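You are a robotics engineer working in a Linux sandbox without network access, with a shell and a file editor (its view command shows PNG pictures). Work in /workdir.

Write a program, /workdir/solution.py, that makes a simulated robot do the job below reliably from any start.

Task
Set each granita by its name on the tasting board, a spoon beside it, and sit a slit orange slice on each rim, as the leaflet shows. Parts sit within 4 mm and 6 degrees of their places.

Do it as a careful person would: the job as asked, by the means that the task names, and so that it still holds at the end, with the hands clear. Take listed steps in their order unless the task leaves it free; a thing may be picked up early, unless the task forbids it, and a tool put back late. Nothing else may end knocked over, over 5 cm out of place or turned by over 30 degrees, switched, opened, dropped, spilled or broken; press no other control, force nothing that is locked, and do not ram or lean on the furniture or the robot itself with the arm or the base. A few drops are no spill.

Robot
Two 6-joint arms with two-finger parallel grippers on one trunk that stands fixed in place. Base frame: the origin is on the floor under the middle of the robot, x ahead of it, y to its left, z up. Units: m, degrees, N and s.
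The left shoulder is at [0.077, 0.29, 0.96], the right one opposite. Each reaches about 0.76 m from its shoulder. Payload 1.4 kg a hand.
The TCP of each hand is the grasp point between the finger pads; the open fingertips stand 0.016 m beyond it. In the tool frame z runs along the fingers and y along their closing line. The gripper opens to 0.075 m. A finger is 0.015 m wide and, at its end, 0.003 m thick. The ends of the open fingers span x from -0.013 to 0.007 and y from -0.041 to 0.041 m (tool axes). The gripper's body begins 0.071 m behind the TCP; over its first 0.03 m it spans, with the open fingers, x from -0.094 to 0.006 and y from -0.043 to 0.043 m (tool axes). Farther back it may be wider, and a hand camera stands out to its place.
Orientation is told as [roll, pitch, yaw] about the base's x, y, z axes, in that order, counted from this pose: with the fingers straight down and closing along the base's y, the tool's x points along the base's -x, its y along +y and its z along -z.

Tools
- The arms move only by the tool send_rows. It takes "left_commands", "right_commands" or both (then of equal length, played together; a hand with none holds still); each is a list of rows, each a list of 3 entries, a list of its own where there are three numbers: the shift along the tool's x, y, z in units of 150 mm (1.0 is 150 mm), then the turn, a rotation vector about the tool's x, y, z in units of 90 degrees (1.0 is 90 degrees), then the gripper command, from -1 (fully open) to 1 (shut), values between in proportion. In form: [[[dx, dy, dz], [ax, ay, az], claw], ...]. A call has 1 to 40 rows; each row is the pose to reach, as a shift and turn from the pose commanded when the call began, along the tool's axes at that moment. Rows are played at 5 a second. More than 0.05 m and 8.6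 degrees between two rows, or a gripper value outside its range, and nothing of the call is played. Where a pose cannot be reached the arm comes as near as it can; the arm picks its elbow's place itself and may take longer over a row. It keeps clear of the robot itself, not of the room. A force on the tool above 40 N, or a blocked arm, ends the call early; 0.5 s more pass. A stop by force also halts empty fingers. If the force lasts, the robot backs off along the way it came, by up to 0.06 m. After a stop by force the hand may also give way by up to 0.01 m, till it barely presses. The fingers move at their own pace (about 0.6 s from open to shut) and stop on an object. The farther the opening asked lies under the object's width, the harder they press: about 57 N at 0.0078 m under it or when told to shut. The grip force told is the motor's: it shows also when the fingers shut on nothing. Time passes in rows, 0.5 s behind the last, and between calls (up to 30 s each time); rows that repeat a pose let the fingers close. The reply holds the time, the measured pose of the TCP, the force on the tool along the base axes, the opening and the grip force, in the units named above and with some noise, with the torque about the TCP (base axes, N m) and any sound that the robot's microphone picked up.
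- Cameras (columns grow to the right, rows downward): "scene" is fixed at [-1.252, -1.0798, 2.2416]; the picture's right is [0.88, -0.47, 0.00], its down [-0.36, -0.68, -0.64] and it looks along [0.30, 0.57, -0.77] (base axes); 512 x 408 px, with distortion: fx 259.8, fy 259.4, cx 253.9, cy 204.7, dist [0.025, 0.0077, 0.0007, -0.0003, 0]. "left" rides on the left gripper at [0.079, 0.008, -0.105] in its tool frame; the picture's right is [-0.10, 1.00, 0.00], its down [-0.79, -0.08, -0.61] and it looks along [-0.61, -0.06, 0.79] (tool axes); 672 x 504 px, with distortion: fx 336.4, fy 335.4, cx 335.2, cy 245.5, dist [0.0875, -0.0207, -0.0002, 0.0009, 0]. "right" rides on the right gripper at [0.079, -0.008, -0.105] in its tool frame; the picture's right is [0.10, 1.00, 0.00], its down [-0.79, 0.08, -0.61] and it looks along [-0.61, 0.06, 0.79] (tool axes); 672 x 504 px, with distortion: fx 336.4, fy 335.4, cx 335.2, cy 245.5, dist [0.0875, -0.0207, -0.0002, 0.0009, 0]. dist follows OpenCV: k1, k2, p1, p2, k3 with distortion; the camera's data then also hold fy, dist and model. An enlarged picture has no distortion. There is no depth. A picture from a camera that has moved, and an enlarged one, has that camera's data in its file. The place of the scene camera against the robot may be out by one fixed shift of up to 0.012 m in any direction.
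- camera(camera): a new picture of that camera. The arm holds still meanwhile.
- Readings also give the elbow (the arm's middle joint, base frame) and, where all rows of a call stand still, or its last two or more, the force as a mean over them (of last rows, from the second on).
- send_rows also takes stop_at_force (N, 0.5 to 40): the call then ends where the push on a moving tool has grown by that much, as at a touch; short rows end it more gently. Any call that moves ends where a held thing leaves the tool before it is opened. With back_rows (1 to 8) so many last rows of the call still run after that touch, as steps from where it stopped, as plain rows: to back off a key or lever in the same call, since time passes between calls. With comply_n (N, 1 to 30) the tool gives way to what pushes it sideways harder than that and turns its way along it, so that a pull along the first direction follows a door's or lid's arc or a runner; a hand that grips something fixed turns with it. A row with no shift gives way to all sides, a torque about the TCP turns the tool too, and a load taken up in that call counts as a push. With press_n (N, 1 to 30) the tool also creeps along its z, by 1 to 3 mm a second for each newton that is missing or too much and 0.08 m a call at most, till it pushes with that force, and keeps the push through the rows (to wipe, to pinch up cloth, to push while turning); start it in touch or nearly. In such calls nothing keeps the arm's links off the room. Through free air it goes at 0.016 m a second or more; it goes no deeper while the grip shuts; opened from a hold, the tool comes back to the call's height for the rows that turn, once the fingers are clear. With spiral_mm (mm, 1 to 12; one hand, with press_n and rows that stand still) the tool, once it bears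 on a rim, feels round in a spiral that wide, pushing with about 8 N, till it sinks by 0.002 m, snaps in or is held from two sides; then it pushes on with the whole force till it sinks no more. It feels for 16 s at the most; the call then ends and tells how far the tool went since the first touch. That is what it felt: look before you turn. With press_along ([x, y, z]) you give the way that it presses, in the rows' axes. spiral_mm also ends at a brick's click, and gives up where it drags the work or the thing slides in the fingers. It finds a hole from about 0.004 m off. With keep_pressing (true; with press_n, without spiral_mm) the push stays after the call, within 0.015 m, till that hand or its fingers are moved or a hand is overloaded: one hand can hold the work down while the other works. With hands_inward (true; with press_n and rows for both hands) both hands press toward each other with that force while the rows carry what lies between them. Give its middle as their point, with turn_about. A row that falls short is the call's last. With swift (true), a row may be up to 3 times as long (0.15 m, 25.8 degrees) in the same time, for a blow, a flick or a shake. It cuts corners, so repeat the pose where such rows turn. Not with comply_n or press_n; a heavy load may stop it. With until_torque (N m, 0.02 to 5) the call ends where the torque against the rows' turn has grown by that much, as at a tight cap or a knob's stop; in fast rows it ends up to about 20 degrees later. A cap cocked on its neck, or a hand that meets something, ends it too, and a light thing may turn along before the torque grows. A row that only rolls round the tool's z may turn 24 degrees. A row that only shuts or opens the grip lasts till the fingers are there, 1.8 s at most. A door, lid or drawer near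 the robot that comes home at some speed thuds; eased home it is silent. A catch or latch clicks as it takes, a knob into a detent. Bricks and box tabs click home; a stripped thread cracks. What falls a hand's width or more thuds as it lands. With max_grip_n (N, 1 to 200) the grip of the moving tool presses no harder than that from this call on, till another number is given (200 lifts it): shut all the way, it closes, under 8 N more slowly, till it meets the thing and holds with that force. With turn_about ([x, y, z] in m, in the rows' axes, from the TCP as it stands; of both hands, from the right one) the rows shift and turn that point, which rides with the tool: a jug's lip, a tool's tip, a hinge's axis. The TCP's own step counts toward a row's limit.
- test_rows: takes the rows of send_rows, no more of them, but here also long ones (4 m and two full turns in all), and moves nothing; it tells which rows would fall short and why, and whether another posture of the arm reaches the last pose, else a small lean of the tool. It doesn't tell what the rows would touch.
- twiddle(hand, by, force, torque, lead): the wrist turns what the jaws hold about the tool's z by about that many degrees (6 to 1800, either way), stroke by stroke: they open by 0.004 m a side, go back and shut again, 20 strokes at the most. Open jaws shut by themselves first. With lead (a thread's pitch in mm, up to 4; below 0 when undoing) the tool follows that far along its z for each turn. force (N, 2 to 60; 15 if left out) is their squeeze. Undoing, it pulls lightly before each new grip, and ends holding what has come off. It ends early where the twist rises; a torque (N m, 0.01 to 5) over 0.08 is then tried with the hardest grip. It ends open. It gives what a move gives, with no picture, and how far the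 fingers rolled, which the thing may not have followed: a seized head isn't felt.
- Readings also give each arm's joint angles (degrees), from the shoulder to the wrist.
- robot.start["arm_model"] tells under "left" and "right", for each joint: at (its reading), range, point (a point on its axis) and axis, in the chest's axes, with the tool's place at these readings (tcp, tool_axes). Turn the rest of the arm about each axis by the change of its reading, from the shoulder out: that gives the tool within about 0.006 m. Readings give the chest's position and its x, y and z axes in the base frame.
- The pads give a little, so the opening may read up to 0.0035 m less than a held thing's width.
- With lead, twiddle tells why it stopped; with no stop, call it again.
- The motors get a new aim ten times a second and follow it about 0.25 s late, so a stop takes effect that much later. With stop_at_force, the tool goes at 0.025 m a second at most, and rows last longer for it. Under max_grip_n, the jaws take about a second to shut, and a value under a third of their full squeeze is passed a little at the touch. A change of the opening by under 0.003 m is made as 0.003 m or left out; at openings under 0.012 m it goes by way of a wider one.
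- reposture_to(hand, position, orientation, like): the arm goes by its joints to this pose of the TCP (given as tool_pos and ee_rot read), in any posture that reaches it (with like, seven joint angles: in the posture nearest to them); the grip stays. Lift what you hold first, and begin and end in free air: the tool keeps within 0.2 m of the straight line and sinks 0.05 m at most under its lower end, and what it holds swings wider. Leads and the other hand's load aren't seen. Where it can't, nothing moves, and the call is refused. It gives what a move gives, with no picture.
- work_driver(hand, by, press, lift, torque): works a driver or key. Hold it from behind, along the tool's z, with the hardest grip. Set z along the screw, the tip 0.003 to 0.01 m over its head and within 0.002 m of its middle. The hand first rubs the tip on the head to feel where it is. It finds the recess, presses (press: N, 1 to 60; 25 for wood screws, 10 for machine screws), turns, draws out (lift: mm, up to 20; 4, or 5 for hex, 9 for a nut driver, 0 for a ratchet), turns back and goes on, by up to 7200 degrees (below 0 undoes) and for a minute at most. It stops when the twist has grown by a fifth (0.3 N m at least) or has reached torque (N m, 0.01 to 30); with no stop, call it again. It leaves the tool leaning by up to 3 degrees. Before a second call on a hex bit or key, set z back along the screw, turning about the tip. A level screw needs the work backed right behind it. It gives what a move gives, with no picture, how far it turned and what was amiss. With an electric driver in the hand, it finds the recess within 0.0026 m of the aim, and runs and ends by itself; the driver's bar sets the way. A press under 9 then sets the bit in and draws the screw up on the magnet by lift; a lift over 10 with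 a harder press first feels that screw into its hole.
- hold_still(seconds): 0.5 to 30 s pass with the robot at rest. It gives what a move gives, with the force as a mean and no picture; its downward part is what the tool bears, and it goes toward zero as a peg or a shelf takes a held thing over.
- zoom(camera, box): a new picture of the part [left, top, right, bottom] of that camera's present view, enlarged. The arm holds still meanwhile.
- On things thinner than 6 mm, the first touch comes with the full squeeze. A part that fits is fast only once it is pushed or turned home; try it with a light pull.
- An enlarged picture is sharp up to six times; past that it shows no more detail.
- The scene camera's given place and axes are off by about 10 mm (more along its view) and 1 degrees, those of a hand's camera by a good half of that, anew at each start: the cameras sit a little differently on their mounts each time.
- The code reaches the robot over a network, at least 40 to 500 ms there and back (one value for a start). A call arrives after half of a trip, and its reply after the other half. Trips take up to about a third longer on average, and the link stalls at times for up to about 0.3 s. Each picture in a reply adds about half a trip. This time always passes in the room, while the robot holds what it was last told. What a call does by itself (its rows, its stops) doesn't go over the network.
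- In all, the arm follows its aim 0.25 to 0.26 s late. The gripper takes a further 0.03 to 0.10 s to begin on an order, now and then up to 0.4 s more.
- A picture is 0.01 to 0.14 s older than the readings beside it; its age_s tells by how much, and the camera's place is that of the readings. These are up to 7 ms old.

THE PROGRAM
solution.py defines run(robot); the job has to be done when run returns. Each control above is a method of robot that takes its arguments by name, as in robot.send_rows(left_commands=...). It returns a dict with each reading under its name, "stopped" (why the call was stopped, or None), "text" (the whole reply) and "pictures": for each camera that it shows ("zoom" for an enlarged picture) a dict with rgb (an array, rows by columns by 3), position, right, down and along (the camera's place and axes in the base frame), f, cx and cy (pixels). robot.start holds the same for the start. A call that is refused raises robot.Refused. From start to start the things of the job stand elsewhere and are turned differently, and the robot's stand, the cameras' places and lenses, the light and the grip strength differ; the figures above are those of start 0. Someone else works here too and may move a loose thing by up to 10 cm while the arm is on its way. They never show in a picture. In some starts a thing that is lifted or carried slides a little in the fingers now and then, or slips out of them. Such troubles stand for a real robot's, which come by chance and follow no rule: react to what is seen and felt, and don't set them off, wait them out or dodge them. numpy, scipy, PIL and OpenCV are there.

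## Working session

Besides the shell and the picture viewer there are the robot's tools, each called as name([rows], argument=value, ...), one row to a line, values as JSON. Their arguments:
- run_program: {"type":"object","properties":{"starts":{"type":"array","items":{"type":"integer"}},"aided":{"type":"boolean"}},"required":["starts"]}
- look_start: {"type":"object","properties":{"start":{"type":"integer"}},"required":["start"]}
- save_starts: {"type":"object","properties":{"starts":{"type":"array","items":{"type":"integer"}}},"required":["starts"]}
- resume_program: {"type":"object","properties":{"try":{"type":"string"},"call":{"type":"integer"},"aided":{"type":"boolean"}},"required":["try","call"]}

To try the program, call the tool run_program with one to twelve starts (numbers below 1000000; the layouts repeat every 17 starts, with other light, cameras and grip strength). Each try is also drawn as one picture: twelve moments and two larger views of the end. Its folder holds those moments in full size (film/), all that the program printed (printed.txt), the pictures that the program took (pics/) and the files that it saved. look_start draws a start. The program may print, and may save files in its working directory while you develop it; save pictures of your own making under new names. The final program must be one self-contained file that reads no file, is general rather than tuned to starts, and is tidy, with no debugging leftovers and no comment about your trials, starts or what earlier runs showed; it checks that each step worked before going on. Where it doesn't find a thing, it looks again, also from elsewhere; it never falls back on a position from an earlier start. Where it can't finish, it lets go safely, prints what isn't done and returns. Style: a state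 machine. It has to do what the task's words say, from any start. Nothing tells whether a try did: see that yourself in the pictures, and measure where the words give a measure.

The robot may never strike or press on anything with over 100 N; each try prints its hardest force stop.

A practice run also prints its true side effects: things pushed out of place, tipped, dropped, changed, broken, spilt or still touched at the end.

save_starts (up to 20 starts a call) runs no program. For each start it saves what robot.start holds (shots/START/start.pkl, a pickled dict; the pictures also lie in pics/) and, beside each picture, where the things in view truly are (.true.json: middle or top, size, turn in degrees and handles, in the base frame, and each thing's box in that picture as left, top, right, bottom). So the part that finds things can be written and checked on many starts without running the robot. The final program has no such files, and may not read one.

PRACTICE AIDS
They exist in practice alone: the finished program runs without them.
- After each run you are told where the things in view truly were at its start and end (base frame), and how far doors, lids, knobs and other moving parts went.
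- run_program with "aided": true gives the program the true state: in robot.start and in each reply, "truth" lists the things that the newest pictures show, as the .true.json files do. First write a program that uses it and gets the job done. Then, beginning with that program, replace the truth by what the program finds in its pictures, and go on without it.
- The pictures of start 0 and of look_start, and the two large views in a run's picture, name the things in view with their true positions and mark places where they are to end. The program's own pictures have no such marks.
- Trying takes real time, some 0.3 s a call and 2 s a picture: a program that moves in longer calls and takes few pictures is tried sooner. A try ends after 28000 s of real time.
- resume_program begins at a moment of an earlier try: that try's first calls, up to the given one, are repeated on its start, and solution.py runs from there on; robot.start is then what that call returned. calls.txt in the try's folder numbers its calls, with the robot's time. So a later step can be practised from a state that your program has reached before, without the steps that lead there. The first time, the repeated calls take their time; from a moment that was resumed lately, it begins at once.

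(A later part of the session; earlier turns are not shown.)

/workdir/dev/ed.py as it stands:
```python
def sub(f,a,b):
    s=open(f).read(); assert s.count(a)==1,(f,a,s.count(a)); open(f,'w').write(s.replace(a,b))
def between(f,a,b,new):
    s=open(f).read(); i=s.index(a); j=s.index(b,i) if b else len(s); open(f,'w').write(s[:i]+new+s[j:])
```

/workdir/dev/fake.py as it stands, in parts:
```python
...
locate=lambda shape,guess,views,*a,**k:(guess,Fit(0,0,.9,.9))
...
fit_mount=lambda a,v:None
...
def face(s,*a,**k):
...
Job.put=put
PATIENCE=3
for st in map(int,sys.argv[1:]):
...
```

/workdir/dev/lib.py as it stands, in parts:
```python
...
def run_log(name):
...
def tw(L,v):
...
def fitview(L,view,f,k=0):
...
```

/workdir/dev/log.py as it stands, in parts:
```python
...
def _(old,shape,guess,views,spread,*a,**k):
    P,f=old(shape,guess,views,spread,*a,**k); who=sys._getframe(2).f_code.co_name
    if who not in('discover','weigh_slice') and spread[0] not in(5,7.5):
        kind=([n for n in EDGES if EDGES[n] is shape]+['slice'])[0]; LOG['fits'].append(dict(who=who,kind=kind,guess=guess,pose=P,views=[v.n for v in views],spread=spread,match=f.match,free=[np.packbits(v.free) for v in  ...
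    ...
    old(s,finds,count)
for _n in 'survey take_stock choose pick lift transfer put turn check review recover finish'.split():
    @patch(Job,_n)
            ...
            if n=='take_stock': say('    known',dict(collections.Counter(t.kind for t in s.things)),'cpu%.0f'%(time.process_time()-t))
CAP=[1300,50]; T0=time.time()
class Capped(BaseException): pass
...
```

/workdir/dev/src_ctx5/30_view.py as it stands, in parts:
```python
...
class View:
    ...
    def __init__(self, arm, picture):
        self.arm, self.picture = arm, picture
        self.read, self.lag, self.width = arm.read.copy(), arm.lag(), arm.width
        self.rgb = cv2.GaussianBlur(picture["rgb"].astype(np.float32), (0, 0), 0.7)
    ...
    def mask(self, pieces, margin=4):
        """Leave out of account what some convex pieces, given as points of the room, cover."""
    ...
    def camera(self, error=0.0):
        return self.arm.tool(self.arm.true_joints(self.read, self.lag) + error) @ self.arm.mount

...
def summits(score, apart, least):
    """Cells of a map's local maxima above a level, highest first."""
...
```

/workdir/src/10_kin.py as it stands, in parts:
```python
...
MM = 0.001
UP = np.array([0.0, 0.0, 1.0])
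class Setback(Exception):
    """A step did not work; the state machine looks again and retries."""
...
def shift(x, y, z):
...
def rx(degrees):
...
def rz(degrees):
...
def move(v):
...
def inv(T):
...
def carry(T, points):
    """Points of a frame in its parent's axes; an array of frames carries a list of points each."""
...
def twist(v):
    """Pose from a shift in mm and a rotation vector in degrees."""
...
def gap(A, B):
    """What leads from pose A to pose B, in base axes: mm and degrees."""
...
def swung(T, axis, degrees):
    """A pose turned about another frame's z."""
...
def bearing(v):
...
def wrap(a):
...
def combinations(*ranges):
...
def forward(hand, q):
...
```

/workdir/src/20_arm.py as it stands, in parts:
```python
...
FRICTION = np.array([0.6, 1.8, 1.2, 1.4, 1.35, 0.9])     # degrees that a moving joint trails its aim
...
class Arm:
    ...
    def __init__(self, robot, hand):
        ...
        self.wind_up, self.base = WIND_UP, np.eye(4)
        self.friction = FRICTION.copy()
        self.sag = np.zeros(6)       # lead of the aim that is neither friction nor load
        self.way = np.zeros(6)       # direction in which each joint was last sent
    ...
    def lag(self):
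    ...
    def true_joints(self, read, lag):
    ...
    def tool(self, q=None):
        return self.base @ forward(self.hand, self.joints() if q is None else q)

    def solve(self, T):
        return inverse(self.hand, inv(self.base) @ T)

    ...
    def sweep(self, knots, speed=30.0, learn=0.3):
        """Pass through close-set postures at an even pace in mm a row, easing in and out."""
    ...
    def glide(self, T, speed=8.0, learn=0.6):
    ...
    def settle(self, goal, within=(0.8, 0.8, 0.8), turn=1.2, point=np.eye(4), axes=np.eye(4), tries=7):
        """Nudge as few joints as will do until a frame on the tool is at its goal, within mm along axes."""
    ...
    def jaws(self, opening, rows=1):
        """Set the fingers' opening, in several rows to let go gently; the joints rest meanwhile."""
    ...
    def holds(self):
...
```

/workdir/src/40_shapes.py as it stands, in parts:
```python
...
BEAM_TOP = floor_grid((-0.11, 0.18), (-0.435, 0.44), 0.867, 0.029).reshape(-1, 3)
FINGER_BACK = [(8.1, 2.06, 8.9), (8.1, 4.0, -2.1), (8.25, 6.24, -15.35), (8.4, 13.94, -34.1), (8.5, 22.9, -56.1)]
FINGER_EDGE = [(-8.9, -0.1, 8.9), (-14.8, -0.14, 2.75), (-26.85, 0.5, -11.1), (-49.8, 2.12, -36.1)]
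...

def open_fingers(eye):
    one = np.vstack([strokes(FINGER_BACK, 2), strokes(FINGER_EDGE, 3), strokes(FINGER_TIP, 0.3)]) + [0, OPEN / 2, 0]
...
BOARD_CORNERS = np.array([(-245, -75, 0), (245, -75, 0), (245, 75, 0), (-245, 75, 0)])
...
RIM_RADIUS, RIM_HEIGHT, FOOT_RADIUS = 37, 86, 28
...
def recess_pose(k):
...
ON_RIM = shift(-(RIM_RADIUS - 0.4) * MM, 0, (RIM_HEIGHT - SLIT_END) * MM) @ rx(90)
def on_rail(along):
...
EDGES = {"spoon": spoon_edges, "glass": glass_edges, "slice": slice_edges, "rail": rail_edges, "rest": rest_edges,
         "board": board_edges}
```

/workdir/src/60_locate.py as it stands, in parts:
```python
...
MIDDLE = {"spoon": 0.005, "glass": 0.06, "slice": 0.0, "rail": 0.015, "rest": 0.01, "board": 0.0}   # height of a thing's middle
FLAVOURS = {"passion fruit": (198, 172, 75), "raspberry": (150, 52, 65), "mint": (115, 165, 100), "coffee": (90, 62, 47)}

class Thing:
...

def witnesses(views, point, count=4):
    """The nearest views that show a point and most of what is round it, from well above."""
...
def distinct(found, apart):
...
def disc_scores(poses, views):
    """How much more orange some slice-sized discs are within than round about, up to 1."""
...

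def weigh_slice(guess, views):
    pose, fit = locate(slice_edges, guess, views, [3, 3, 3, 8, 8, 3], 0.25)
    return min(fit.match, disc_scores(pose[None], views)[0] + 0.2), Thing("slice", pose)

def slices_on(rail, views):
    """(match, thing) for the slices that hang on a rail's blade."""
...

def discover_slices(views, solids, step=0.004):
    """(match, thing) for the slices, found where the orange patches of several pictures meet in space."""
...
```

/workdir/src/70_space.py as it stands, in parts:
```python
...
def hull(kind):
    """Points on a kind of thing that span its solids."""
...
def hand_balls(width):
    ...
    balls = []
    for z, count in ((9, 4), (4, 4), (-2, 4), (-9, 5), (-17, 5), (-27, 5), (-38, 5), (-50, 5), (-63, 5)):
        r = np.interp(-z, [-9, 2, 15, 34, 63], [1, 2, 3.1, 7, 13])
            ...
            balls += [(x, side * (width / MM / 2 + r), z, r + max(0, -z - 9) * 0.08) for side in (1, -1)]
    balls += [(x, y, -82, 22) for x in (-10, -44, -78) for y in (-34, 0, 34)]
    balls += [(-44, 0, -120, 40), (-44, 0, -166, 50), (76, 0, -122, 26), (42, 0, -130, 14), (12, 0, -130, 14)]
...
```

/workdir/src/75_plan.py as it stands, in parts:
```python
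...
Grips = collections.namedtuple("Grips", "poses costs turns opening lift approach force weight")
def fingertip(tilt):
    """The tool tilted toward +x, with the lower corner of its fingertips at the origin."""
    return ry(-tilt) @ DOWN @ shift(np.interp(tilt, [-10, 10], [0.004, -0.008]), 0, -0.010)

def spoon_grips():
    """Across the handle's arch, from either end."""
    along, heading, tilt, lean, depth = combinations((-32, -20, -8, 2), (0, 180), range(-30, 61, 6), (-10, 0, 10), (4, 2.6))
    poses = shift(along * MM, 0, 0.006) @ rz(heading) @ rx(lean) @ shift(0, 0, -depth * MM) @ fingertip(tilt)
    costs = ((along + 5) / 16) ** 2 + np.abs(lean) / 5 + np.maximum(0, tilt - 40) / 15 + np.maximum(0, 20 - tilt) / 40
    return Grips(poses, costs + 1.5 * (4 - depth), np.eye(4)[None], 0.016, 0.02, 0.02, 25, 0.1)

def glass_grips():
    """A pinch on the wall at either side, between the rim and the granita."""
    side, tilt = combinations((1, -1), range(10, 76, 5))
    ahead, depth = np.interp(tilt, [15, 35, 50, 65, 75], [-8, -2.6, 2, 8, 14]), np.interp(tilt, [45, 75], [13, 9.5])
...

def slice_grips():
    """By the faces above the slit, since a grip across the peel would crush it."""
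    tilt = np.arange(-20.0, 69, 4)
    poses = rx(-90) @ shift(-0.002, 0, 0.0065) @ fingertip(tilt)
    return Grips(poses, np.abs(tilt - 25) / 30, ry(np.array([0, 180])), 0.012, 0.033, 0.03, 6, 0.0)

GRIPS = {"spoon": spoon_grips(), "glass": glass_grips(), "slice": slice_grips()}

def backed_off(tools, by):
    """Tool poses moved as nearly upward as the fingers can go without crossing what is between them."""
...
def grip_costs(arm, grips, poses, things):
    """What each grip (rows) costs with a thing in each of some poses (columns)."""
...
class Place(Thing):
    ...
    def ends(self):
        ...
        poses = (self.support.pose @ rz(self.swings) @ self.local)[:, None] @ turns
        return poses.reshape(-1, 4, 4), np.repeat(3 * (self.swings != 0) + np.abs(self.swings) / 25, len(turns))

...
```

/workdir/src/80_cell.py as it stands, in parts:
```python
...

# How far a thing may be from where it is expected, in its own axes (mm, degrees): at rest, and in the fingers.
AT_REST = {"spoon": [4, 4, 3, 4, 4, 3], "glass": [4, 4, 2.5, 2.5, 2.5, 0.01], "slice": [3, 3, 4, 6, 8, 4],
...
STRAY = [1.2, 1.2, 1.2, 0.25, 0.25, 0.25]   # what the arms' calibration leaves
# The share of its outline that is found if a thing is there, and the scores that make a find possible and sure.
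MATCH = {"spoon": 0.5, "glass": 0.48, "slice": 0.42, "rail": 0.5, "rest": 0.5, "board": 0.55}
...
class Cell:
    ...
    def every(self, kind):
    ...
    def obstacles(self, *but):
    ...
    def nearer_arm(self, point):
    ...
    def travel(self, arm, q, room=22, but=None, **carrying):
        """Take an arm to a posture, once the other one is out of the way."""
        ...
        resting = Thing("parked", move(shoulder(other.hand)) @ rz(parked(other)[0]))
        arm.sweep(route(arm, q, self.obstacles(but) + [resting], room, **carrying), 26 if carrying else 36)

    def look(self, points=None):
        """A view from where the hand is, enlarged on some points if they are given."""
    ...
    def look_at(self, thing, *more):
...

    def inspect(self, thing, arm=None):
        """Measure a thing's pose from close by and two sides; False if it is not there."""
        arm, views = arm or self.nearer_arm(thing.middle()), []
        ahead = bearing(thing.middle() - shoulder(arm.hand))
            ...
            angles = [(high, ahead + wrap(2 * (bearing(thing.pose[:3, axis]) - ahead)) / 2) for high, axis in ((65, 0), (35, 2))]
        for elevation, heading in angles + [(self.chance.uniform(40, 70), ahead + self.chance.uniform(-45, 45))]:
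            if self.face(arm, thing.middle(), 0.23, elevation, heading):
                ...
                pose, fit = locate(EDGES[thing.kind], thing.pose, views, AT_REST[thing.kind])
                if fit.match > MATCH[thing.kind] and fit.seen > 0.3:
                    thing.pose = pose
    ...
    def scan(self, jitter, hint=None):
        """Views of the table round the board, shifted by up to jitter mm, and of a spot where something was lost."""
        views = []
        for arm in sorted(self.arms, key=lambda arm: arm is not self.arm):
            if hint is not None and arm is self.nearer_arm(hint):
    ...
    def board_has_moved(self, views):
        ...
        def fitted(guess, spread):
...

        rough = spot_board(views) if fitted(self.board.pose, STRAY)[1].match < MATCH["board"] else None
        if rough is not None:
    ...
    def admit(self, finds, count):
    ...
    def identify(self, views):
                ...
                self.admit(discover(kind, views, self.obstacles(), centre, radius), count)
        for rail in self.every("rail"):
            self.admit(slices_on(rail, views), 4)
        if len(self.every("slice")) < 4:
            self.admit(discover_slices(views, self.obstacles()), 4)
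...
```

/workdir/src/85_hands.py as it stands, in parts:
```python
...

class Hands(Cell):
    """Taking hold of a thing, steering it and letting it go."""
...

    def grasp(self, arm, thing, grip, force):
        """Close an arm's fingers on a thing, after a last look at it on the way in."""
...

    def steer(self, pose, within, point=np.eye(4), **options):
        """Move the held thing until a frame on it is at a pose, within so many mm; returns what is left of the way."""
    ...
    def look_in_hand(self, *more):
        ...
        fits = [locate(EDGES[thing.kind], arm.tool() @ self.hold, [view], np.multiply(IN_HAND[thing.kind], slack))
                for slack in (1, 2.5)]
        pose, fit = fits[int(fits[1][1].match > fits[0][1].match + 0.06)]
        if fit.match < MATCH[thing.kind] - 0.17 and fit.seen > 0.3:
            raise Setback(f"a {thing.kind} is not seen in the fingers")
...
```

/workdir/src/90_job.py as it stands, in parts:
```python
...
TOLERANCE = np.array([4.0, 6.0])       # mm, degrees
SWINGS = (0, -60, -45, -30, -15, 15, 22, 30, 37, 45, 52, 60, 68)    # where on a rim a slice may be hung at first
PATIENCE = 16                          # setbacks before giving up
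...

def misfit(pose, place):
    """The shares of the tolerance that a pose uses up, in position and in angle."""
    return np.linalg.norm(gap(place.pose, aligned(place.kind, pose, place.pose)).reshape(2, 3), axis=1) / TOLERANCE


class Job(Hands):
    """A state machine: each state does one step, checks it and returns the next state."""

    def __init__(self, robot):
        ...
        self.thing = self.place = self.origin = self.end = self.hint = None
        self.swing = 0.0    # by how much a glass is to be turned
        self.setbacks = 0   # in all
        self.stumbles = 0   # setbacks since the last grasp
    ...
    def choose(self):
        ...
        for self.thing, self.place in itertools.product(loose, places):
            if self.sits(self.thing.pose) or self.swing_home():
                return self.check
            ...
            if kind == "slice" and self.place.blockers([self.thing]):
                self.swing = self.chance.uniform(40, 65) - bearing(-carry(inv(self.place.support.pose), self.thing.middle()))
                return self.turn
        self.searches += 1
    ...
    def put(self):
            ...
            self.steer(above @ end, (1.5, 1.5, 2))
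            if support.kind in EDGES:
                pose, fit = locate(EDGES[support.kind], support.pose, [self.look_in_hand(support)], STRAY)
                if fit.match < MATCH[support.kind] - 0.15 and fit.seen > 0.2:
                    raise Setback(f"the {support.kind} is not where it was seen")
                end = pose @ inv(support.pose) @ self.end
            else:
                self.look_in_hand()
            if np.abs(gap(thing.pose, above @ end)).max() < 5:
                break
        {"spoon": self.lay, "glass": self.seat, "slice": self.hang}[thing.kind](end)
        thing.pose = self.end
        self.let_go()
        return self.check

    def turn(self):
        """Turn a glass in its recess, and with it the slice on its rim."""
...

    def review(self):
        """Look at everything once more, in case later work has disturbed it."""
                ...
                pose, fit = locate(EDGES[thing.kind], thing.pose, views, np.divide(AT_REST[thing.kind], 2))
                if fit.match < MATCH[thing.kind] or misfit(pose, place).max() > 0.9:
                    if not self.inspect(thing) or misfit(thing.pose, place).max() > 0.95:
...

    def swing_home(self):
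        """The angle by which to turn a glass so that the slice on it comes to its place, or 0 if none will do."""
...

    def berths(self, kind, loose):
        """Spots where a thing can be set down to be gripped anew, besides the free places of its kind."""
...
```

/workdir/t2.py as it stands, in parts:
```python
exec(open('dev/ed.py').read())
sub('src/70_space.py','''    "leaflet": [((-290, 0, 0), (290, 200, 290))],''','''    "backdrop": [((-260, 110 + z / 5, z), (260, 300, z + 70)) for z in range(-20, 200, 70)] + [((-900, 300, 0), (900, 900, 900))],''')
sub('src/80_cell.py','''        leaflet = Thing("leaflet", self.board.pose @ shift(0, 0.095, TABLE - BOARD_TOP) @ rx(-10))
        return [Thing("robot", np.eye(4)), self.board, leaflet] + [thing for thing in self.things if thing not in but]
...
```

```bash
cd /workdir && cp -r src dev/src_ctx6
python3 - <<'E'
exec(open('dev/ed.py').read())
f='src/40_shapes.py'
between(f,'FINGER_BACK =','def open_fingers','''FINGER_FACE, FINGER_END, END_WIDTH = 6.3, 14, 10.8    # the fingers' side toward the camera, and their flat end
FINGER_BACK = [(FINGER_FACE, y, z) for y, z in ((3.06, 11.8), (5.05, 0.5), (7.44, -12.9), (15.46, -32), (24.8, -54.6))]
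FINGER_EDGE = [(-8.9, -0.1, 8.9), (-14.8, -0.14, 2.75), (-26.85, 0.5, -11.1), (-49.8, 2.12, -36.1)]
FINGER_TIP = [(FINGER_FACE, 1.4, FINGER_END), (FINGER_FACE, 2.3, FINGER_END)]


def hand_pieces(width):
    """Convex pieces of the gripper, as the hand's own camera sees it."""
    tip = FINGER_TIP + FINGER_BACK[:3] + FINGER_EDGE + [(FINGER_FACE - x, 0, FINGER_END) for x in (0, END_WIDTH)]
    root = FINGER_BACK[2:] + FINGER_EDGE[2:] + [(FINGER_FACE, 0, -13), (FINGER_FACE, 30, -67), (-80, 2, -68)]
    pieces = [(np.array(part) * MM + [0, width / 2, 0]) * [1, side, 1] for part in (tip, root) for side in (1, -1)]
    return pieces + [np.array([(10, y, z) for y in (-50, 0, 50) for z in (-59, -85)]) * MM]


''')
f='src/70_space.py'
between(f,'    for z, count in ((9, 4)','    balls += [(x, y, -82','''    for z in (12.5, 8, 2, -5, -13, -23, -35, -48, -63):
        r = np.interp(-z, [-14, 0, 13, 32, 63], [1.4, 2.5, 3.7, 7.5, 13])
        for x in np.linspace(FINGER_FACE - r, FINGER_FACE - END_WIDTH + 0.9 * (z - FINGER_END) + r, 4 + (z < 0)):
            balls += [(x, side * (width / MM / 2 + r), z, r + max(0, -z - 13) * 0.08) for side in (1, -1)]
''')
f='src/20_arm.py'
sub(f,"        self.friction = FRICTION.copy()\n","        self.trim = np.eye(4)        # correction of the tool's pose that holds near the present posture\n        self.friction = FRICTION.copy()\n")
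sub(f,"return self.base @ forward(","return self.trim @ self.base @ forward(")
sub(f,"inv(self.base) @ T)","inv(self.trim @ self.base) @ T)")
f='src/30_view.py'
sub(f,"self.read, self.lag, self.width = arm.read.copy(), arm.lag(), arm.width","self.read, self.lag, self.trim, self.width = arm.read.copy(), arm.lag(), arm.trim, arm.width")
sub(f,"        return self.arm.tool(self.arm.true_joints(self.read, self.lag) + error) @ self.arm.mount","        arm = self.arm\n        return self.trim @ arm.base @ forward(arm.hand, arm.true_joints(self.read, self.lag) + error) @ arm.mount")
f='src/60_locate.py'
between(f,'def slices_on','def discover_slices','''def slices_on(support, views):
    """(match, thing) for the slices that hang on a rail's blade or a glass's rim."""
    near = witnesses(views, support.middle())
    poses = support.pose @ (on_rail(np.arange(-70, 71)) if support.kind == "rail" else rz(np.arange(-180, 180, 1.5)) @ ON_RIM)
    return distinct([weigh_slice(poses[cell], near) for cell in summits(disc_scores(poses, near), 8, 0.2)], 0.012)


''')
sub(f,'''def weigh_slice(guess, views):
    pose, fit = locate(slice_edges, guess, views, [3, 3, 3, 8, 8, 3], 0.25)''','''def locate_at_rest(thing, views, wobble=0.15):
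    """Fit a thing that nothing holds. A slice that is nearly upright hangs plumb."""
    guess, spread = thing.pose, np.array(AT_REST[thing.kind], float)
    if thing.kind == "slice" and guess[2, 1] > 0.96:
        guess, spread[3] = guess @ rx(np.degrees(np.arctan2(guess[2, 2], guess[2, 1]))), 0.1
    return locate(EDGES[thing.kind], guess, views, spread, wobble)


def weigh_slice(guess, views):
    pose, fit = locate_at_rest(Thing("slice", guess), views, 0.25)''')
s=open(f).read(); i=s.index('def locate_at_rest'); j=s.index('def weigh_slice'); blk=s[i:j]; s=s[:i]+s[j:]; s=s.replace('def witnesses',blk+'def witnesses'); open(f,'w').write(s)
sub(f,'FLAVOURS = {','''# How far a thing may be from where it is expected, in its own axes (mm, degrees).
AT_REST = {"spoon": [4, 4, 3, 4, 4, 3], "glass": [4, 4, 2.5, 2.5, 2.5, 0.01], "slice": [3, 3, 4, 8, 8, 3],
           "rail": [4, 4, 1, 0.3, 0.3, 3], "rest": [4, 4, 1, 0.3, 0.3, 3]}
FLAVOURS = {''')

f='src/75_plan.py'
sub(f,"shift(np.interp(tilt, [-10, 10], [0.004, -0.008]), 0, -0.010)","shift((np.interp(tilt, [-10, 10], [END_WIDTH, 0]) - FINGER_FACE) * MM, 0, -FINGER_END * MM)")
sub(f,"(-10, 0, 10), (4, 2.6))","(-10, 0, 10), (5.5, 4))")
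sub(f,"1.5 * (4 - depth)","1.5 * (5.5 - depth)")
between(f,'    side, tilt = combinations((1, -1)','def slice_grips','''    side, tilt = combinations((1, -1), range(10, 71, 5))
    ahead, depth = np.interp(tilt, [15, 35, 50, 60, 70], [-6, -2.5, 1.5, 5, 9]), np.interp(tilt, [45, 60, 70], [14, 12, 10])
    poses = (shift(0, side * (RIM_RADIUS - 1) * MM, RIM_HEIGHT * MM) @ rx(-4 * side)
             @ shift(ahead * MM, 0, -depth * MM) @ fingertip(tilt))
    costs = np.interp(tilt, [10, 35, 55, 60, 65, 70], [1.2, 0, 1, 1.8, 4, 9])
    return Grips(poses, costs, rz(np.arange(0, 360, 8)), 0.014, 0.026, 0.03, 30, 1.8)


''')
sub(f,"shift(-0.002, 0, 0.0065) @ fingertip(tilt)","shift(-0.002, 0, 0.006) @ fingertip(tilt)")
sub(f,'GRIPS = {"spoon"','''def rim_pushes():
    """Open fingers astride a glass's wall, with their ends square against a slice that is at its place."""
    tilt = np.arange(35.0, 76, 5)
    depth, slant = np.interp(tilt, [45, 50, 75], [10, 9.5, 4.4]), np.radians(tilt)
    front = np.minimum(depth / np.tan(slant), END_WIDTH * np.cos(slant))
    poses = shift((1.5 - RIM_RADIUS) * MM, -(front + 1.5) * MM, (RIM_HEIGHT - depth) * MM) @ rz(90) @ fingertip(tilt)
    return Grips(poses, np.abs(tilt - 45) / 15, np.eye(4)[None], 0.015, 0.0, 0.03, 0, 0.0)


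PUSHES = rim_pushes()
GRIPS = {"spoon"''')
sub(f,"3 * (self.swings != 0) + np.abs","3 * (self.swings != 0) + 6 * (self.swings < 0) + np.abs")

f='src/80_cell.py'
between(f,'# How far a thing may be','# The share of its outline','''# How far a thing may seem to be from where it is known to be, by what the arms' calibration leaves (mm, degrees).
STRAY = collections.defaultdict(lambda: np.repeat([1.6, 0.25], 3), glass=np.repeat([2.5, 0.3], 3), board=np.repeat([3.5, 0.5], 3))
''')
sub(f,"26 if carrying else 36)\n","26 if carrying else 36)\n        arm.trim = np.eye(4)\n")
between(f,'    def inspect(','        arm, views = arm or','''    def anchor(self, thing, view):
        """Trim the arm's pose in this posture by where a view shows a thing, if it shows enough of it."""
        if thing is self.board:
            view.mask([carry(glass.pose, hull("glass")) for glass in self.every("glass")])
        pose, fit = locate(EDGES[thing.kind], thing.pose, [view], STRAY[thing.kind])
        if fit.seen > (0.1 if thing is self.board else 0.25):
            if fit.match < MATCH[thing.kind] - 0.15:
                raise Setback(f"the {thing.kind} is not where it was seen")
            self.arm.trim = thing.pose @ inv(pose) @ view.trim

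    def close_ups(self, arm, things, reach, sides):
        """Enlarged views of some things from those sides (elevation, heading) that the arm gets to."""
        middle = things[0].middle()
        for side in sides:
            if self.face(arm, middle, reach, *side):
                if (np.abs(carry(inv(self.board.pose), middle)) < BOARD_CORNERS[2] * MM + UP).all():
                    self.anchor(self.board, self.look())
                yield self.look_at(*things)

    def inspect(self, thing, arm=None):
        """Measure a thing's pose from close by and two sides; False if it is not there."""
''')
between(f,'        for elevation, heading in angles +','                if fit.match > MATCH[thing.kind] and','''        angles.append((self.chance.uniform(40, 70), ahead + self.chance.uniform(-45, 45)))
        for view in self.close_ups(arm, [thing], 0.23, angles):
            views.append(view)
            if len(views) > 1:
                pose, fit = locate_at_rest(thing, views)
''')
sub(f,"fitted(self.board.pose, STRAY)","fitted(self.board.pose, STRAY[\"board\"])")
sub(f,'''        for rail in self.every("rail"):
            self.admit(slices_on(rail, views), 4)
''','''        for support in self.every("rail") + self.every("glass"):
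            if len(self.every("slice")) < 4:
                self.admit(slices_on(support, views), 4)
''')

f='src/85_hands.py'
sub(f,'class Hands(Cell):','''# How far a thing may sit off in the fingers if it has not slid, in its own axes (mm, degrees).
IN_HAND = {"spoon": [0.8, 0.5, 1, 2, 3, 1], "glass": [2, 1, 1.5, 2, 2, 0.01], "slice": [0.7, 1.5, 0.4, 0.1, 0.1, 1]}


class Hands(Cell):''')
between(f,'    def grasp(','    def steer(','''    def reach_for(self, arm, thing, grip, opening):
        """Bring an arm's open fingers to a pose on a thing, after a last look at it on the way in."""
        tool, far = thing.pose @ grip, GRIPS[thing.kind].approach
        arm.jaws(opening)
        self.travel(arm, arm.solve(backed_off(tool, far)))
        self.edge(tool, [0.8 * far])
        self.anchor(thing, self.look_at(thing))
        self.edge(tool, [0.4 * far, 0])
        if gap(tool, arm.tool())[2] > 3.5:
            self.edge(arm.tool(), [0.6 * far], tries=2)
            raise Setback(f"the fingers do not get down to a {thing.kind}")

    def grasp(self, arm, thing, grip, force):
        """Close an arm's fingers on a thing, which centres it and squares it up between them."""
        self.reach_for(arm, thing, grip, self.widest(arm, thing, thing.pose @ grip))
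        miss = gap(np.eye(4), inv(arm.tool()) @ thing.pose @ grip)
        self.held, self.hold = thing, twist(miss * [1, 0, 1, 0, 1, 0]) @ inv(grip)
        arm.grip(force)
        if not arm.holds():
            raise Setback(f"the fingers missed a {thing.kind}")

    def orbit(self, tool, axis, start, stop):
        """Take the hand round an upright axis, between two angles that count from a tool pose."""
        self.arm.sweep(self.arm.solve(swung(tool, axis, np.linspace(start, stop, 20)[1:])), 14)

    def slide(self, arm, glass, push, swing):
        """Push a slice that hangs so many degrees short of its place along the rim until it is there."""
        tool, start = glass.pose @ push, max(swing, 0) + 14
        self.reach_for(arm, glass, rz(start) @ push, PUSHES.opening)
        self.orbit(tool, glass.pose, start, 9)
        self.anchor(glass, self.look_at(glass))
        arm.settle(swung(tool, glass.pose, 8), (1, 1.5, 1), 0.9, axes=glass.pose, tries=4)
        arm.settle(glass.pose @ shift(0, -0.0008, 0) @ push, (1.5, 1, 1.5), axes=glass.pose, tries=4)
        arm.glide(move(0.004 * (UP - glass.pose[:3, 1])) @ arm.tool())
        arm.glide(move(0.025 * UP - 0.006 * glass.pose[:3, 1]) @ arm.tool())

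''')
sub(f,"for slack in (1, 2.5)]","for slack in (1, 4)]")
sub(f,"MATCH[thing.kind] - 0.17","MATCH[thing.kind] - 0.22")

f='src/90_job.py'
between(f,'def misfit','class Job','''def misfit(pose, place):
    """The shares of the tolerance that a pose uses up, in position and in angle."""
    miss = gap(np.eye(4), inv(place.pose) @ aligned(place.kind, pose, place.pose))
    miss[5] *= 0.7 if place.kind == "slice" else 1    # the slit has to follow the wall's slope
    return np.linalg.norm(miss.reshape(2, 3), axis=1) / TOLERANCE


''')
sub(f,"        self.swing = 0.0    # by how much a glass is to be turned\n","")
sub(f,"or self.swing_home():","or self.on_rim():")
sub(f,'''                self.swing = self.chance.uniform(40, 65) - bearing(-carry(inv(self.place.support.pose), self.thing.middle()))
''','')
between(f,'            if support.kind in EDGES:','            if np.abs(gap(thing.pose, above','''            if support.kind in EDGES:
                self.anchor(support, self.look_in_hand(support))
            else:
                self.look_in_hand()
''')
sub(f,"gap(thing.pose, above @ end)","gap(self.arm.tool() @ self.hold, above @ end)")
sub(f,"thing.pose = self.end\n","thing.pose = end\n")
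between(f,'    def turn(self):','    def review','''    def push(self):
        """Slide a slice along the rim to its place, which also squares it up."""
        glass, swing = self.done[self.place.support], self.swing()
        stages = glass.pose @ rz(np.linspace(swing + 14, 0, 4))
        costs = np.array([grip_costs(arm, PUSHES, stages, self.obstacles(glass, self.thing)).max(axis=1)
                          + 2 * (arm is not self.arm) for arm in self.arms])
        if swing < -2.5 or costs.min() > 20:
            return self.turn
        self.attempts += 1
        arm, push = np.unravel_index(costs.argmin(), costs.shape)
        self.slide(self.arms[arm], glass, PUSHES.poses[push], swing)
        self.thing.pose = self.place.pose
        return self.check

    def turn(self):
        """Turn a glass in its recess, to bring its slice round to where it can be pushed or taken."""
        glass, grips = self.done[self.place.support], GRIPS["glass"]
        others, angle = self.obstacles(glass, self.thing), np.clip(wrap(8 + 5 * self.attempts - self.swing()), -70, 70)
        costs = np.max([[grip_costs(arm, grips, glass.pose @ grips.turns @ rz(part),
                                    others + [Thing("garnish", swung(self.thing.pose, glass.pose, part))])
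                         + 2 * (arm is not self.arm) + self.whim(glass)[:, None] for arm in self.arms]
                        for part in np.linspace(0, angle, 4)], axis=0)
        self.attempts += 1
        if not np.isfinite(costs.min()):
            return self.choose
        arm, grip, turn = np.unravel_index(costs.argmin(), costs.shape)
        self.grasp(self.arms[arm], glass, grips.turns[turn] @ grips.poses[grip], 10)
        self.orbit(self.arm.tool(), glass.pose, 0, angle)
        self.thing.pose = swung(self.thing.pose, glass.pose, angle)
        self.let_go()
        return self.check

    def check(self):
        """Measure the thing, and tick it off if it sits at its own place."""
        self.measure(None)
        if self.sits(self.thing.pose):
            self.done[self.place], self.thing.pose = self.thing, self.place.pose
            self.attempts = self.searches = 0
            return self.choose
        return self.push if self.on_rim() else self.choose

''')
between(f,'            views = []\n            for turn in (20','                if fit.match < MATCH[thing.kind] or misfit','''            sides = [(55, bearing(spoon.pose[:3, 0]) + turn) for turn in (20, -15)]
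            views = list(self.close_ups(self.nearer_arm(glass.middle()), [glass, spoon, slice_], 0.27, sides))
            for place, thing in zip(self.places[k:], setting):
                pose, fit = locate_at_rest(thing, views)
''')
between(f,'    def swing_home','    def berths','''    def swing(self):
        """How many degrees round the glass the slice in question is short of its place."""
        return bearing(-carry(inv(self.place.support.pose), self.thing.middle()))

    def on_rim(self):
        """Whether the thing in question is a slice on its glass's rim, and pushing it home is still worth trying."""
        perch = swung(self.place.pose, self.place.support.pose, self.swing())
        return (self.place.support.kind == "glass" and self.attempts < 9 and not lies_flat(self.thing)
                and np.linalg.norm(gap(perch, self.thing.pose)[:3]) < 6)

''')
f='dev/log.py'
sub(f,"put turn check","put push turn check")
sub(f,"    if who not in('discover','weigh_slice') and spread[0] not in(5,7.5):","    if who in('locate_at_rest','anchor'): who=sys._getframe(3).f_code.co_name\n    if who not in('discover','weigh_slice') and spread[0] not in(5,7.5):")
sub(f,"CAP=[1300,50]","CAP=[1700,75]")
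E
./build.sh dev/log.py; (timeout 550 python3 dev/fake.py 0 1 2 3 4 5 6 7 8 > /tmp/a.txt 2>&1 &  timeout 550 python3 dev/fake.py 9 10 11 12 13 14 15 16 > /tmp/b.txt 2>&1; wait); cat /tmp/a.txt /tmp/b.txt | grep -v "board is set"
```

```text
built
0 sp1r/35 sp2r/35 sp0l/41 sp3r/35 gl1l/49 gl0r/59 gl2r/49 slow3 gl3r/65 sl0l22/55 sl1l22/59 sl2l37/63 sl3r45/43 calls 476 rows 4354 pics 184 31s
1 noview sp1r/0 sp0l/41 sp2r/0 sp3r/17 slow3 gl0r/33 gl2r/35 gl3l/59 gl1l/65 sl0r0/43 sl1r0/31 sl2r0/24 sl3r0/24 calls 386 rows 3497 pics 159 41s
2 sp0r/53 sp1r/41 sp2r/35 sp3r/35 gl0r/64 gl2r/40 gl1l/44 gl3r/50 gl1l/45 sl2l22/63 sl1l22/51 sl0l22/47 sl3r52/39 calls 494 rows 4459 pics 195 31s
3 sp1r/47 sp2r/41 sp3r/41 spbr/17 sp0l/48 gl0r/69 gl2r/50 gl3r/55 gl1l/64 sl0l30/55 sl1l30/63 sl2r60/55 sl3r52/51 calls 532 rows 4745 pics 196 30s
4 sp2r/35 sp1r/35 sp0l/41 sp3r/35 gl0r/59 gl2r/40 gl3r/55 gl1l/49 sl0l30/47 sl1l22/59 sl2l37/63 sl3r45/43 calls 475 rows 4269 pics 184 26s
5 sp2r/35 sp0r/41 sp1r/35 sp3r/35 gl0l/44 gl1l/59 gl3r/55 gl0r/54 gl2r/35 sl2r52/47 sl0l22/56 sl1l22/63 sl3r37/47 calls 484 rows 4310 pics 195 31s
6 sp1r/41 sp0l/35 sp2r/35 sp3r/29 gl0r/64 gl2r/39 gl3r/55 gl1l/49 sl1l22/59 sl3r52/43 sl0l30/47 sl2l30/63 calls 469 rows 4299 pics 184 28s
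7 sp0l/35 sp1r/41 sp2r/35 sp3r/35 gl1r/54 gl0l/50 gl2r/60 gl1l/49 gl3r/55 gl1l/55 sl0l30/47 sl1l30/51 sl2l30/63 sl3r52/47 calls 530 rows 4688 pics 206 30s
8 sp2r/35 sp1r/41 sp0l/41 sp3r/35 gl0r/59 gl2r/40 gl3r/50 gl1l/54 sl0l22/55 sl1l22/59 sl2l37/63 sl3r45/48 calls 483 rows 4299 pics 184 27s
9 sp1r/35 sp2r/35 sp3r/35 spbr/36 sp0l/37 gl0r/64 gl2r/55 gl3r/65 gl1l/45 sl0l30/43 sl1l22/55 sl2l22/63 sl3r52/43 calls 501 rows 4512 pics 191 35s
10 sp1l/47 sp0l/41 sp2r/47 sp3r/41 gl2r/59 gl0l/64 gl2l/64 gl1l/54 gl3r/60 gl2r/59 sl2l37/63 sl3r68/55 sl0l37/59 sl1l30/63 calls 568 rows 5088 pics 216 27s
11 sp1r/48 sp2r/47 sp3r/41 spbr/30 sp0l/48 gl2r/54 gl0l/64 gl2l/64 gl1l/65 gl3r/55 gl2r/54 sl0l37/55 sl1l37/55 sl2l37/63 sl3r60/60 calls 574 rows 5173 pics 218 35s
12 sp0l/35 sp2r/35 sp3r/35 spbr/36 sp1r/35 gl0r/64 gl3r/49 gl1l/44 gl2r/35 sl0l30/43 sl2l22/63 sl1l22/55 sl3r52/39 calls 493 rows 4424 pics 191 36s
13 sp2r/35 sp0l/41 sp1r/41 sp3r/35 gl0r/64 gl2r/39 gl1l/55 gl3r/55 sl0l30/43 sl1l22/55 sl2l22/63 sl3r52/43 calls 463 rows 4227 pics 184 25s
14 sp0r/41 sp1r/35 sp2r/35 sp3r/35 gl0r/54 gl2r/65 gl3r/50 gl1l/54 sl0l22/51 sl2r52/47 sl1l22/59 sl3r37/47 calls 473 rows 4263 pics 184 27s
15 sp0l/41 sp2r/47 sp1l/47 sp3r/35 gl2r/54 gl0l/64 gl2r/59 gl3r/55 gl1l/54 sl0l37/59 sl1l30/63 sl2l37/63 sl3r60/59 calls 532 rows 4798 pics 200 28s
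16 sp0l/47 sp1r/41 sp2r/35 sp3r/35 gl1l/44 gl0r/64 gl2r/39 gl3r/50 gl1l/44 sl0l30/43 sl1l22/55 sl2l30/59 sl3r52/43 calls 505 rows 4491 pics 195 28s
```

```bash
cd /workdir && python3 - <<'E'
exec(open('dev/ed.py').read())
f='src/90_job.py'
sub(f,"glass, swing = self.done[self.place.support], self.swing()","glass, swing = self.place.support, self.swing()")
sub(f,"PUSHES, stages, self.obstacles(glass, self.thing))","PUSHES, stages, self.obstacles(self.done[glass], self.thing))")
sub('dev/fake.py',"PATIENCE=3","""_sl=Hands.slide
def sl(s,arm,g,p,sw): O.append('>%s%d'%(arm.hand[0],round(np.degrees(np.arccos(-p[2,2]))))); _sl(s,arm,g,p,sw)
Hands.slide=sl
_tu=Job.turn
def tu(s): O.append('TURN'); return _tu(s)
Job.turn=tu
PATIENCE=3""")
E
cat > dev/anch.py <<'E'
exec(open('/workdir/dev/lib.py').read())
np.set_printoptions(precision=1)
for run in sys.argv[1:]:
    L,arms,view=run_log(run); B=L['board']; R={}
    for i,o in enumerate(L['views']):
        if o['tag'] not in('put glass','put spoon'): continue
        v=view(i); W=tw(L,v); T=v.camera()@inv(v.arm.mount)
        G=[carry(W,t['centre']) for t in o['truth'].values() if 'granita' in t['name']]
        v.mask([g+hull('glass')-[0,0,.053] for g in G])
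        P,f=locate(board_edges,B,[v],STRAY['board'])
        h=[f for f in L['fits'] if f['views']==[i] and f['kind']!='board'][0]
        c=carry(B@inv(P)@h['pose'],[0,0,.053 if h['kind']=='glass' else .004])
        t=min([carry(W,t['centre']) for t in o['truth'].values()],key=lambda t:np.linalg.norm(t-c))
        print(run[-2:],i,h['kind'],'t%.0f m%.2f s%.2f'%(np.degrees(np.arccos(-T[2,2])),f.match,f.seen),gap(T,B@inv(P)@T),'err',(c-t)@B[:3,:3]/MM)
E
(timeout 550 python3 dev/fake.py 0 1 3 5 10 11 > /tmp/a.txt 2>&1 & python3 dev/anch.py 016_start44 016_start37 | sed 's/  */ /g'; wait); grep -v "board is set" /tmp/a.txt | sed 's/ sp.*gl[^ ]*//'
```

```text
44 42 spoon t41 m0.89 s0.39 [-1.4 -0.5 -0.5 -0. 0.2 -0. ] err [ 0.2 -1.2 1.8]
44 49 spoon t54 m0.75 s0.44 [-0.8 -0.2 0.2 -0. 0. -0.1] err [ 0.4 -3.1 0.5]
44 56 spoon t54 m0.75 s0.43 [-0.1 -0.7 0.1 -0. 0. -0. ] err [ 0.3 -1.3 0.2]
44 63 spoon t42 m0.79 s0.57 [-2.9 -1.5 -1.5 -0.1 0.5 -0.1] err [ 0.2 -0.7 1. ]
44 70 spoon t48 m0.77 s0.52 [-2.1 -0.1 -1.8 -0.1 0.5 0. ] err [-0.6 -3.7 1.8]
44 77 spoon t49 m0.77 s0.51 [-2.1 0.1 -1.1 -0.1 0.4 -0.1] err [-0.5 -2. 0.8]
44 84 spoon t48 m0.78 s0.52 [-2.7 -0.4 -3.5 -0.1 0.5 -0. ] err [-0.2 -1.7 1.2]
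44 86 spoon t48 m0.78 s0.50 [-3.2 -2.3 -2. -0.1 0.5 -0.1] err [-0.4 -5.2 2.1]
44 93 spoon t48 m0.78 s0.51 [-2.4 -0.9 -1.6 -0.1 0.5 -0.1] err [-0.4 -2.2 1.6]
44 121 spoon t37 m0.81 s0.36 [-3.6 -0.6 -1.6 0.2 0.5 -0.2] err [0.4 0.5 0.7]
44 128 spoon t37 m0.79 s0.36 [-3.9 -1.7 -3.5 0.2 0.4 -0.2] err [ 0.1 -0. 0.4]
44 130 spoon t38 m0.83 s0.37 [-3.6 -1.2 -1.8 0.2 0.6 -0.3] err [ 0.3 -0.2 0.9]
44 137 spoon t36 m0.81 s0.37 [-3.2 0.3 -2.2 0.2 0.4 0. ] err [ 0.3 -0.6 1. ]
44 144 spoon t38 m0.83 s0.36 [-2.1 -0.5 -2.7 0.2 0.4 -0. ] err [ 0.5 -0.2 1.2]
44 151 spoon t43 m0.79 s0.35 [-0.2 -0.5 -0.7 0.2 0.4 -0.1] err [0.4 0.2 1.9]
44 158 spoon t43 m0.79 s0.35 [-1.2 -1. -1.6 0.1 0.6 -0.2] err [ 0.1 -3. 1.8]
44 165 spoon t36 m0.80 s0.37 [-3.6 -0.1 -2.6 0.2 0.4 -0. ] err [0.5 0. 1.5]
44 172 spoon t43 m0.82 s0.35 [ 0.2 -0.2 -1.8 0.2 0.5 0. ] err [ 0.1 -0.1 1.3]
44 179 glass t54 m0.78 s0.25 [-3.9 -2.9 -5.7 -0.2 0.5 0. ] err [-0.5 0.2 0.8]
44 181 glass t53 m0.79 s0.26 [-4.1 -1.5 -5.3 -0.1 0.4 0.1] err [ 0.2 -0.4 0.9]
44 183 glass t54 m0.78 s0.26 [-5.7 -2.2 -4.2 -0.1 0.5 0.1] err [ 0.6 -1.5 1. ]
44 185 glass t54 m0.00 s0.00 [ 0. 0. 0. -0. 0. -0.] err [1.1 2.5 3.7]
44 192 glass t53 m0.77 s0.26 [-3.7 -2.7 -4.3 -0.1 0.4 0. ] err [-0.5 -0.3 0.3]
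44 194 glass t53 m0.79 s0.24 [-2.8 -1.7 -4. -0.1 0.3 0. ] err [-0.4 -0.3 0.1]
44 196 glass t54 m0.78 s0.25 [-3.5 -1.1 -4.3 -0.2 0.4 0.1] err [ 0. -0.5 0.3]
44 198 glass t54 m0.00 s0.00 [ 0. 0. 0. 0. 0. -0.] err [1.7 3.1 4.8]
44 225 glass t74 m0.87 s0.12 [-0.2 -1.2 0.2 0.2 0.2 -0. ] err [-0.9 -4.7 0.5]
44 232 glass t57 m0.84 s0.04 [ 0.7 1.6 -0.7 -0. -0. 0. ] err [-2.3 0.9 -0.6]
37 44 spoon t49 m0.79 s0.44 [ 0.1 -1.4 -0.2 -0.1 -0. -0. ] err [-0. -0.4 1.5]
37 51 spoon t42 m0.80 s0.43 [ 0. -1.4 -0.2 0.1 -0. -0.1] err [-0.7 -0.3 1.3]
37 58 spoon t42 m0.79 s0.33 [ 0.2 0.1 0.1 0.2 -0. 0. ] err [-0.7 -0.7 1.4]
37 65 spoon t19 m0.83 s0.31 [-0.5 0.6 0.2 0. -0.1 0.2] err [-0.7 -1.5 2.3]
37 72 spoon t48 m0.80 s0.43 [ 0.5 -1.8 0.2 -0.3 0.1 -0.1] err [-0.9 -1.5 1.3]
37 146 glass t76 m0.00 s0.00 [-0. -0. 0. 0. -0. 0.] err [ 2.8 -0.9 -0.1]
37 153 glass t51 m0.84 s0.17 [-1.1 0.2 -0.5 -0. 0.1 0.1] err [-0.1 -0.3 -0.6]
37 160 glass t52 m0.78 s0.21 [-0.5 -0.6 -0.8 -0.1 0.1 -0. ] err [-0.8 1.6 0.4]
37 167 glass t58 m0.64 s0.04 [-1.6 0.3 -0.5 -0.2 -0. 0. ] err [-1.1 -0.8 1. ]
37 190 glass t63 m0.86 s0.22 [ 0.6 0.4 0.1 -0.1 0.1 0.3] err [-0.6 -0.3 1.2]
0 sl0l22/55 >l55 sl1l22/59 >r55 sl2l37/63 >r45 sl3r45/43 >r45 calls 476 rows 4354 pics 184 31s
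1 noview sl0r0/43 sl1r0/31 sl2r0/24 sl3r0/24 calls 386 rows 3497 pics 159 44s
3 sl0l30/55 TURN >l60 sl1l30/63 >r65 sl2r60/55 >r75 sl3r52/51 >r75 calls 532 rows 4745 pics 196 31s
5 sl2r52/47 >r45 sl0l22/56 >l70 sl1l22/63 >r50 sl3r37/47 >r45 calls 484 rows 4310 pics 195 33s
10 sl2l37/63 >r70 sl3r68/55 TURN >r55 sl0l37/59 >l70 sl1l30/63 TURN >l60 calls 568 rows 5088 pics 216 28s
11 sl0l37/55 >l70 sl1l37/55 TURN >l65 sl2l37/63 >r70 sl3r60/60 >r75 calls 574 rows 5173 pics 218 33s
```

```bash
cd /workdir && cat > dev/lean.py <<'E'
exec(open('/workdir/dev/lib.py').read())
np.set_printoptions(precision=1)
L,arms,view=run_log('016_start37')
for a in arms.values(): a.offset*=0; a.gain*=0; a.droop=0; a.base=np.eye(4)
g=GRIPS['slice']; sw=np.arange(0,76,5)
for bx,by,yaw in ((.688,-.113,-87),(.692,.011,-90),(.643,-.163,-89),(.648,-.105,-89),(.636,-.057,-89),(.469,-.211,-134)):
    B=Thing('board',shift(bx,by,.768)@rz(yaw)); print(bx,by)
    G=[Thing('glass',B.pose@recess_pose(k)) for k in range(4)]
    ob=[B,Thing('backdrop',B.pose),Thing('robot',np.eye(4))]
    for k in range(4):
        row=[]
        for lean in (0,10,15,20,25,30):
            P=(G[k].pose@rz(sw)@ON_RIM@rx(lean))
            c=np.min([grip_costs(a,g,P@t,ob+G).min(0) for a in arms.values() for t in g.turns],0)
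            row.append(sw[np.argmax(c<4)] if (c<4).any() else -1)
        st=np.arange(0,100,4); best=[]
        for a in arms.values():
            c=np.maximum.accumulate(grip_costs(a,PUSHES,G[k].pose@rz(st),ob+G[:k]+G[k+1:]),1).min(0)
            best.append(st[c<6].max() if (c<6).any() else -1)
        print('  ',k,'swing by lean',np.array(row),'push from',np.array(best))
E
python3 dev/lean.py
```

```text
0.688 -0.113
   0 swing by lean [20 15 10  5  5  0] push from [40 -1]
   1 swing by lean [25 15 15 10 10  5] push from [16 76]
   2 swing by lean [50 45 40 40 30 25] push from [-1 72]
   3 swing by lean [40 30 30 25 25 15] push from [-1 64]
0.692 0.011
   0 swing by lean [30 25 20 20 15 10] push from [56 -1]
   1 swing by lean [25 20 15 15 10  5] push from [40 -1]
   2 swing by lean [30 25 20 15 15 10] push from [20 76]
   3 swing by lean [55 50 45 40 35 25] push from [-1 76]
0.643 -0.163
   0 swing by lean [10  5  5  0  0  0] push from [40 80]
   1 swing by lean [15 10 10 10  5  0] push from [16 80]
   2 swing by lean [40 35 30 25  0  0] push from [-1 76]
   3 swing by lean [25 20 20 10  0  0] push from [-1 68]
0.648 -0.105
   0 swing by lean [15 10  5  5  0  0] push from [48 -1]
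   1 swing by lean [15 10 10  5  0  0] push from [28 80]
   2 swing by lean [25 20 15 15 15  0] push from [ 0 80]
   3 swing by lean [35 30 25 20 10  0] push from [-1 72]
0.636 -0.057
   0 swing by lean [15 10  5  0  0  0] push from [52 -1]
   1 swing by lean [15 10  5  0  0  0] push from [36 80]
   2 swing by lean [15 15 15 10  5  0] push from [16 80]
   3 swing by lean [35 30 30 20  0  0] push from [-1 76]
0.469 -0.211
   0 swing by lean [ 0  0  0  0  0 35] push from [68 -1]
   1 swing by lean [ 0  0  0  0  0 20] push from [60 96]
   2 swing by lean [ 0  0  0  0  0 15] push from [48 96]
   3 swing by lean [ 0  0  0  0  0 15] push from [32 96]
```

```bash
cd /workdir && python3 - <<'E'
exec(open('dev/ed.py').read())
sub('src/90_job.py',"SWINGS = (0, -60, -45, -30, -15, 15, 22, 30, 37, 45, 52, 60, 68)    #","SWINGS = (0, *range(15, 71, 5))        #")
sub('src/90_job.py',"np.linspace(swing + 14, 0, 4)","np.linspace(swing + RUN_UP, 0, 4)")
sub('src/85_hands.py',"max(swing, 0) + 14","max(swing, 0) + RUN_UP")
sub('src/75_plan.py',"PUSHES = rim_pushes()\n","PUSHES, RUN_UP = rim_pushes(), 12    # a push begins so many degrees of the rim behind the slice\n")
sub('src/75_plan.py'," + 6 * (self.swings < 0) + np.abs(self.swings) / 25"," + self.swings / 15")
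sub('dev/log.py',"CAP=[1700,75]","CAP=[1400,70]")
E
./build.sh dev/log.py; (timeout 550 python3 dev/fake.py 3 10 > /tmp/a.txt 2>&1 & timeout 500 python3 dev/fake.py 11 15 > /tmp/b.txt 2>&1; wait); cat /tmp/a.txt /tmp/b.txt | grep -v "board is set" | sed 's/ sp.*gl[^ ]*//'
cat > dev/replay.py <<'E'
exec(open('/workdir/dev/lib.py').read())
np.set_printoptions(precision=1)
L,arms,view=run_log('016_start34'); B=L['board']
V=[view(i) for i in range(192,208)]
for k in range(4):
    t=time.time(); print(k,[(round(s,2),carry(inv(B),t_.middle())/MM,round(bearing((inv(B)@t_.pose)[:3,0]))) for s,t_ in slices_on(Thing('glass',B@recess_pose(k)),V)],round(time.time()-t,1))
for h,a in arms.items():
    old=a.mount; f=fit_mount(a,[view(i) for i,o in enumerate(L['views']) if o['hand']==h and o['width']>.07]); print(h,f.match,gap(old,a.mount)); a.mount=old
L,arms,view=run_log('016_start35'); B=L['board']
for f in L['fits']:
    if f['kind']=='slice' and f['who']=='inspect' and view(f['views'][0]).tag[:5]=='check':
        P,g=locate_at_rest(Thing('slice',f['guess']),[fitview(L,view,f,k) for k in range(len(f['views']))]); Q=inv(B)@P
        print(f['views'],'m%.2f>%.2f yaw %.1f>%.1f tilt %.1f roll %.1f'%(f['match'],g.match,wrap(180+bearing((inv(B)@f['pose'])[:3,0])),wrap(180+bearing(Q[:3,0])),np.degrees(np.arccos(Q[2,2])),np.degrees(np.arcsin(Q[2,0]))))
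E
python3 dev/replay.py
```

```text
built
3 sl0l25/59 >l75 sl1l30/63 >r65 sl2r55/63 >r70 sl3r40/63 >r60 calls 514 rows 4581 pics 191 31s
10 sl0l35/59 >l65 sl1l30/63 >l75 sl2l35/63 >r70 sl3r60/64 >r75 calls 541 rows 4850 pics 206 28s
11 sl0l35/59 >l65 sl1l30/63 TURN >l60 sl2l35/63 >r70 sl3r55/63 >r65 calls 564 rows 5133 pics 218 34s
15 sl1l30/63 TURN >l65 sl0l35/63 >l65 sl2l40/63 >r65 sl3r55/63 >r65 calls 526 rows 4764 pics 200 28s
0 [(np.float64(0.57), array([-231.6,   37.9,   80. ]), -47)] 0.1
1 [(np.float64(0.61), array([-119.1,   20.2,   77.6]), 3)] 0.1
2 [(np.float64(0.72), array([-1.1, 17.1, 78.9]), -1)] 0.1
3 [(np.float64(0.69), array([113.1,  19.3,  79.1]), -5)] 0.0
left 0.9294446822430984 [-0.1 -0.1 -0.1 -0.2  0.   0.1]
right 0.9609197220201634 [-0.3 -0.9 -0.  -0.2  0.1 -0.3]
[125, 126] m0.67>0.67 yaw -5.4>-5.0 tilt 90.0 roll 0.4
[128, 129] m0.64>0.64 yaw -6.3>-6.2 tilt 90.0 roll 0.1
[135, 136] m0.64>0.60 yaw -5.4>-3.7 tilt 90.0 roll -0.7
[138, 139] m0.64>0.59 yaw 2.3>1.7 tilt 90.1 roll -1.9
[141, 142] m0.67>0.61 yaw -0.4>0.5 tilt 90.2 roll -3.5
[143, 144] m0.67>0.65 yaw -6.8>-6.4 tilt 90.0 roll 0.0
[151, 152] m0.64>0.63 yaw -7.2>-6.8 tilt 89.9 roll -1.9
[154, 155] m0.63>0.62 yaw 0.9>0.9 tilt 90.1 roll -2.1
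[186, 187] m0.63>0.61 yaw -6.6>-5.1 tilt 89.9 roll -1.7
[193, 194] m0.65>0.60 yaw -4.4>-2.8 tilt 90.0 roll -0.2
[200, 201] m0.62>0.59 yaw -2.6>-1.8 tilt 90.0 roll -3.9
```

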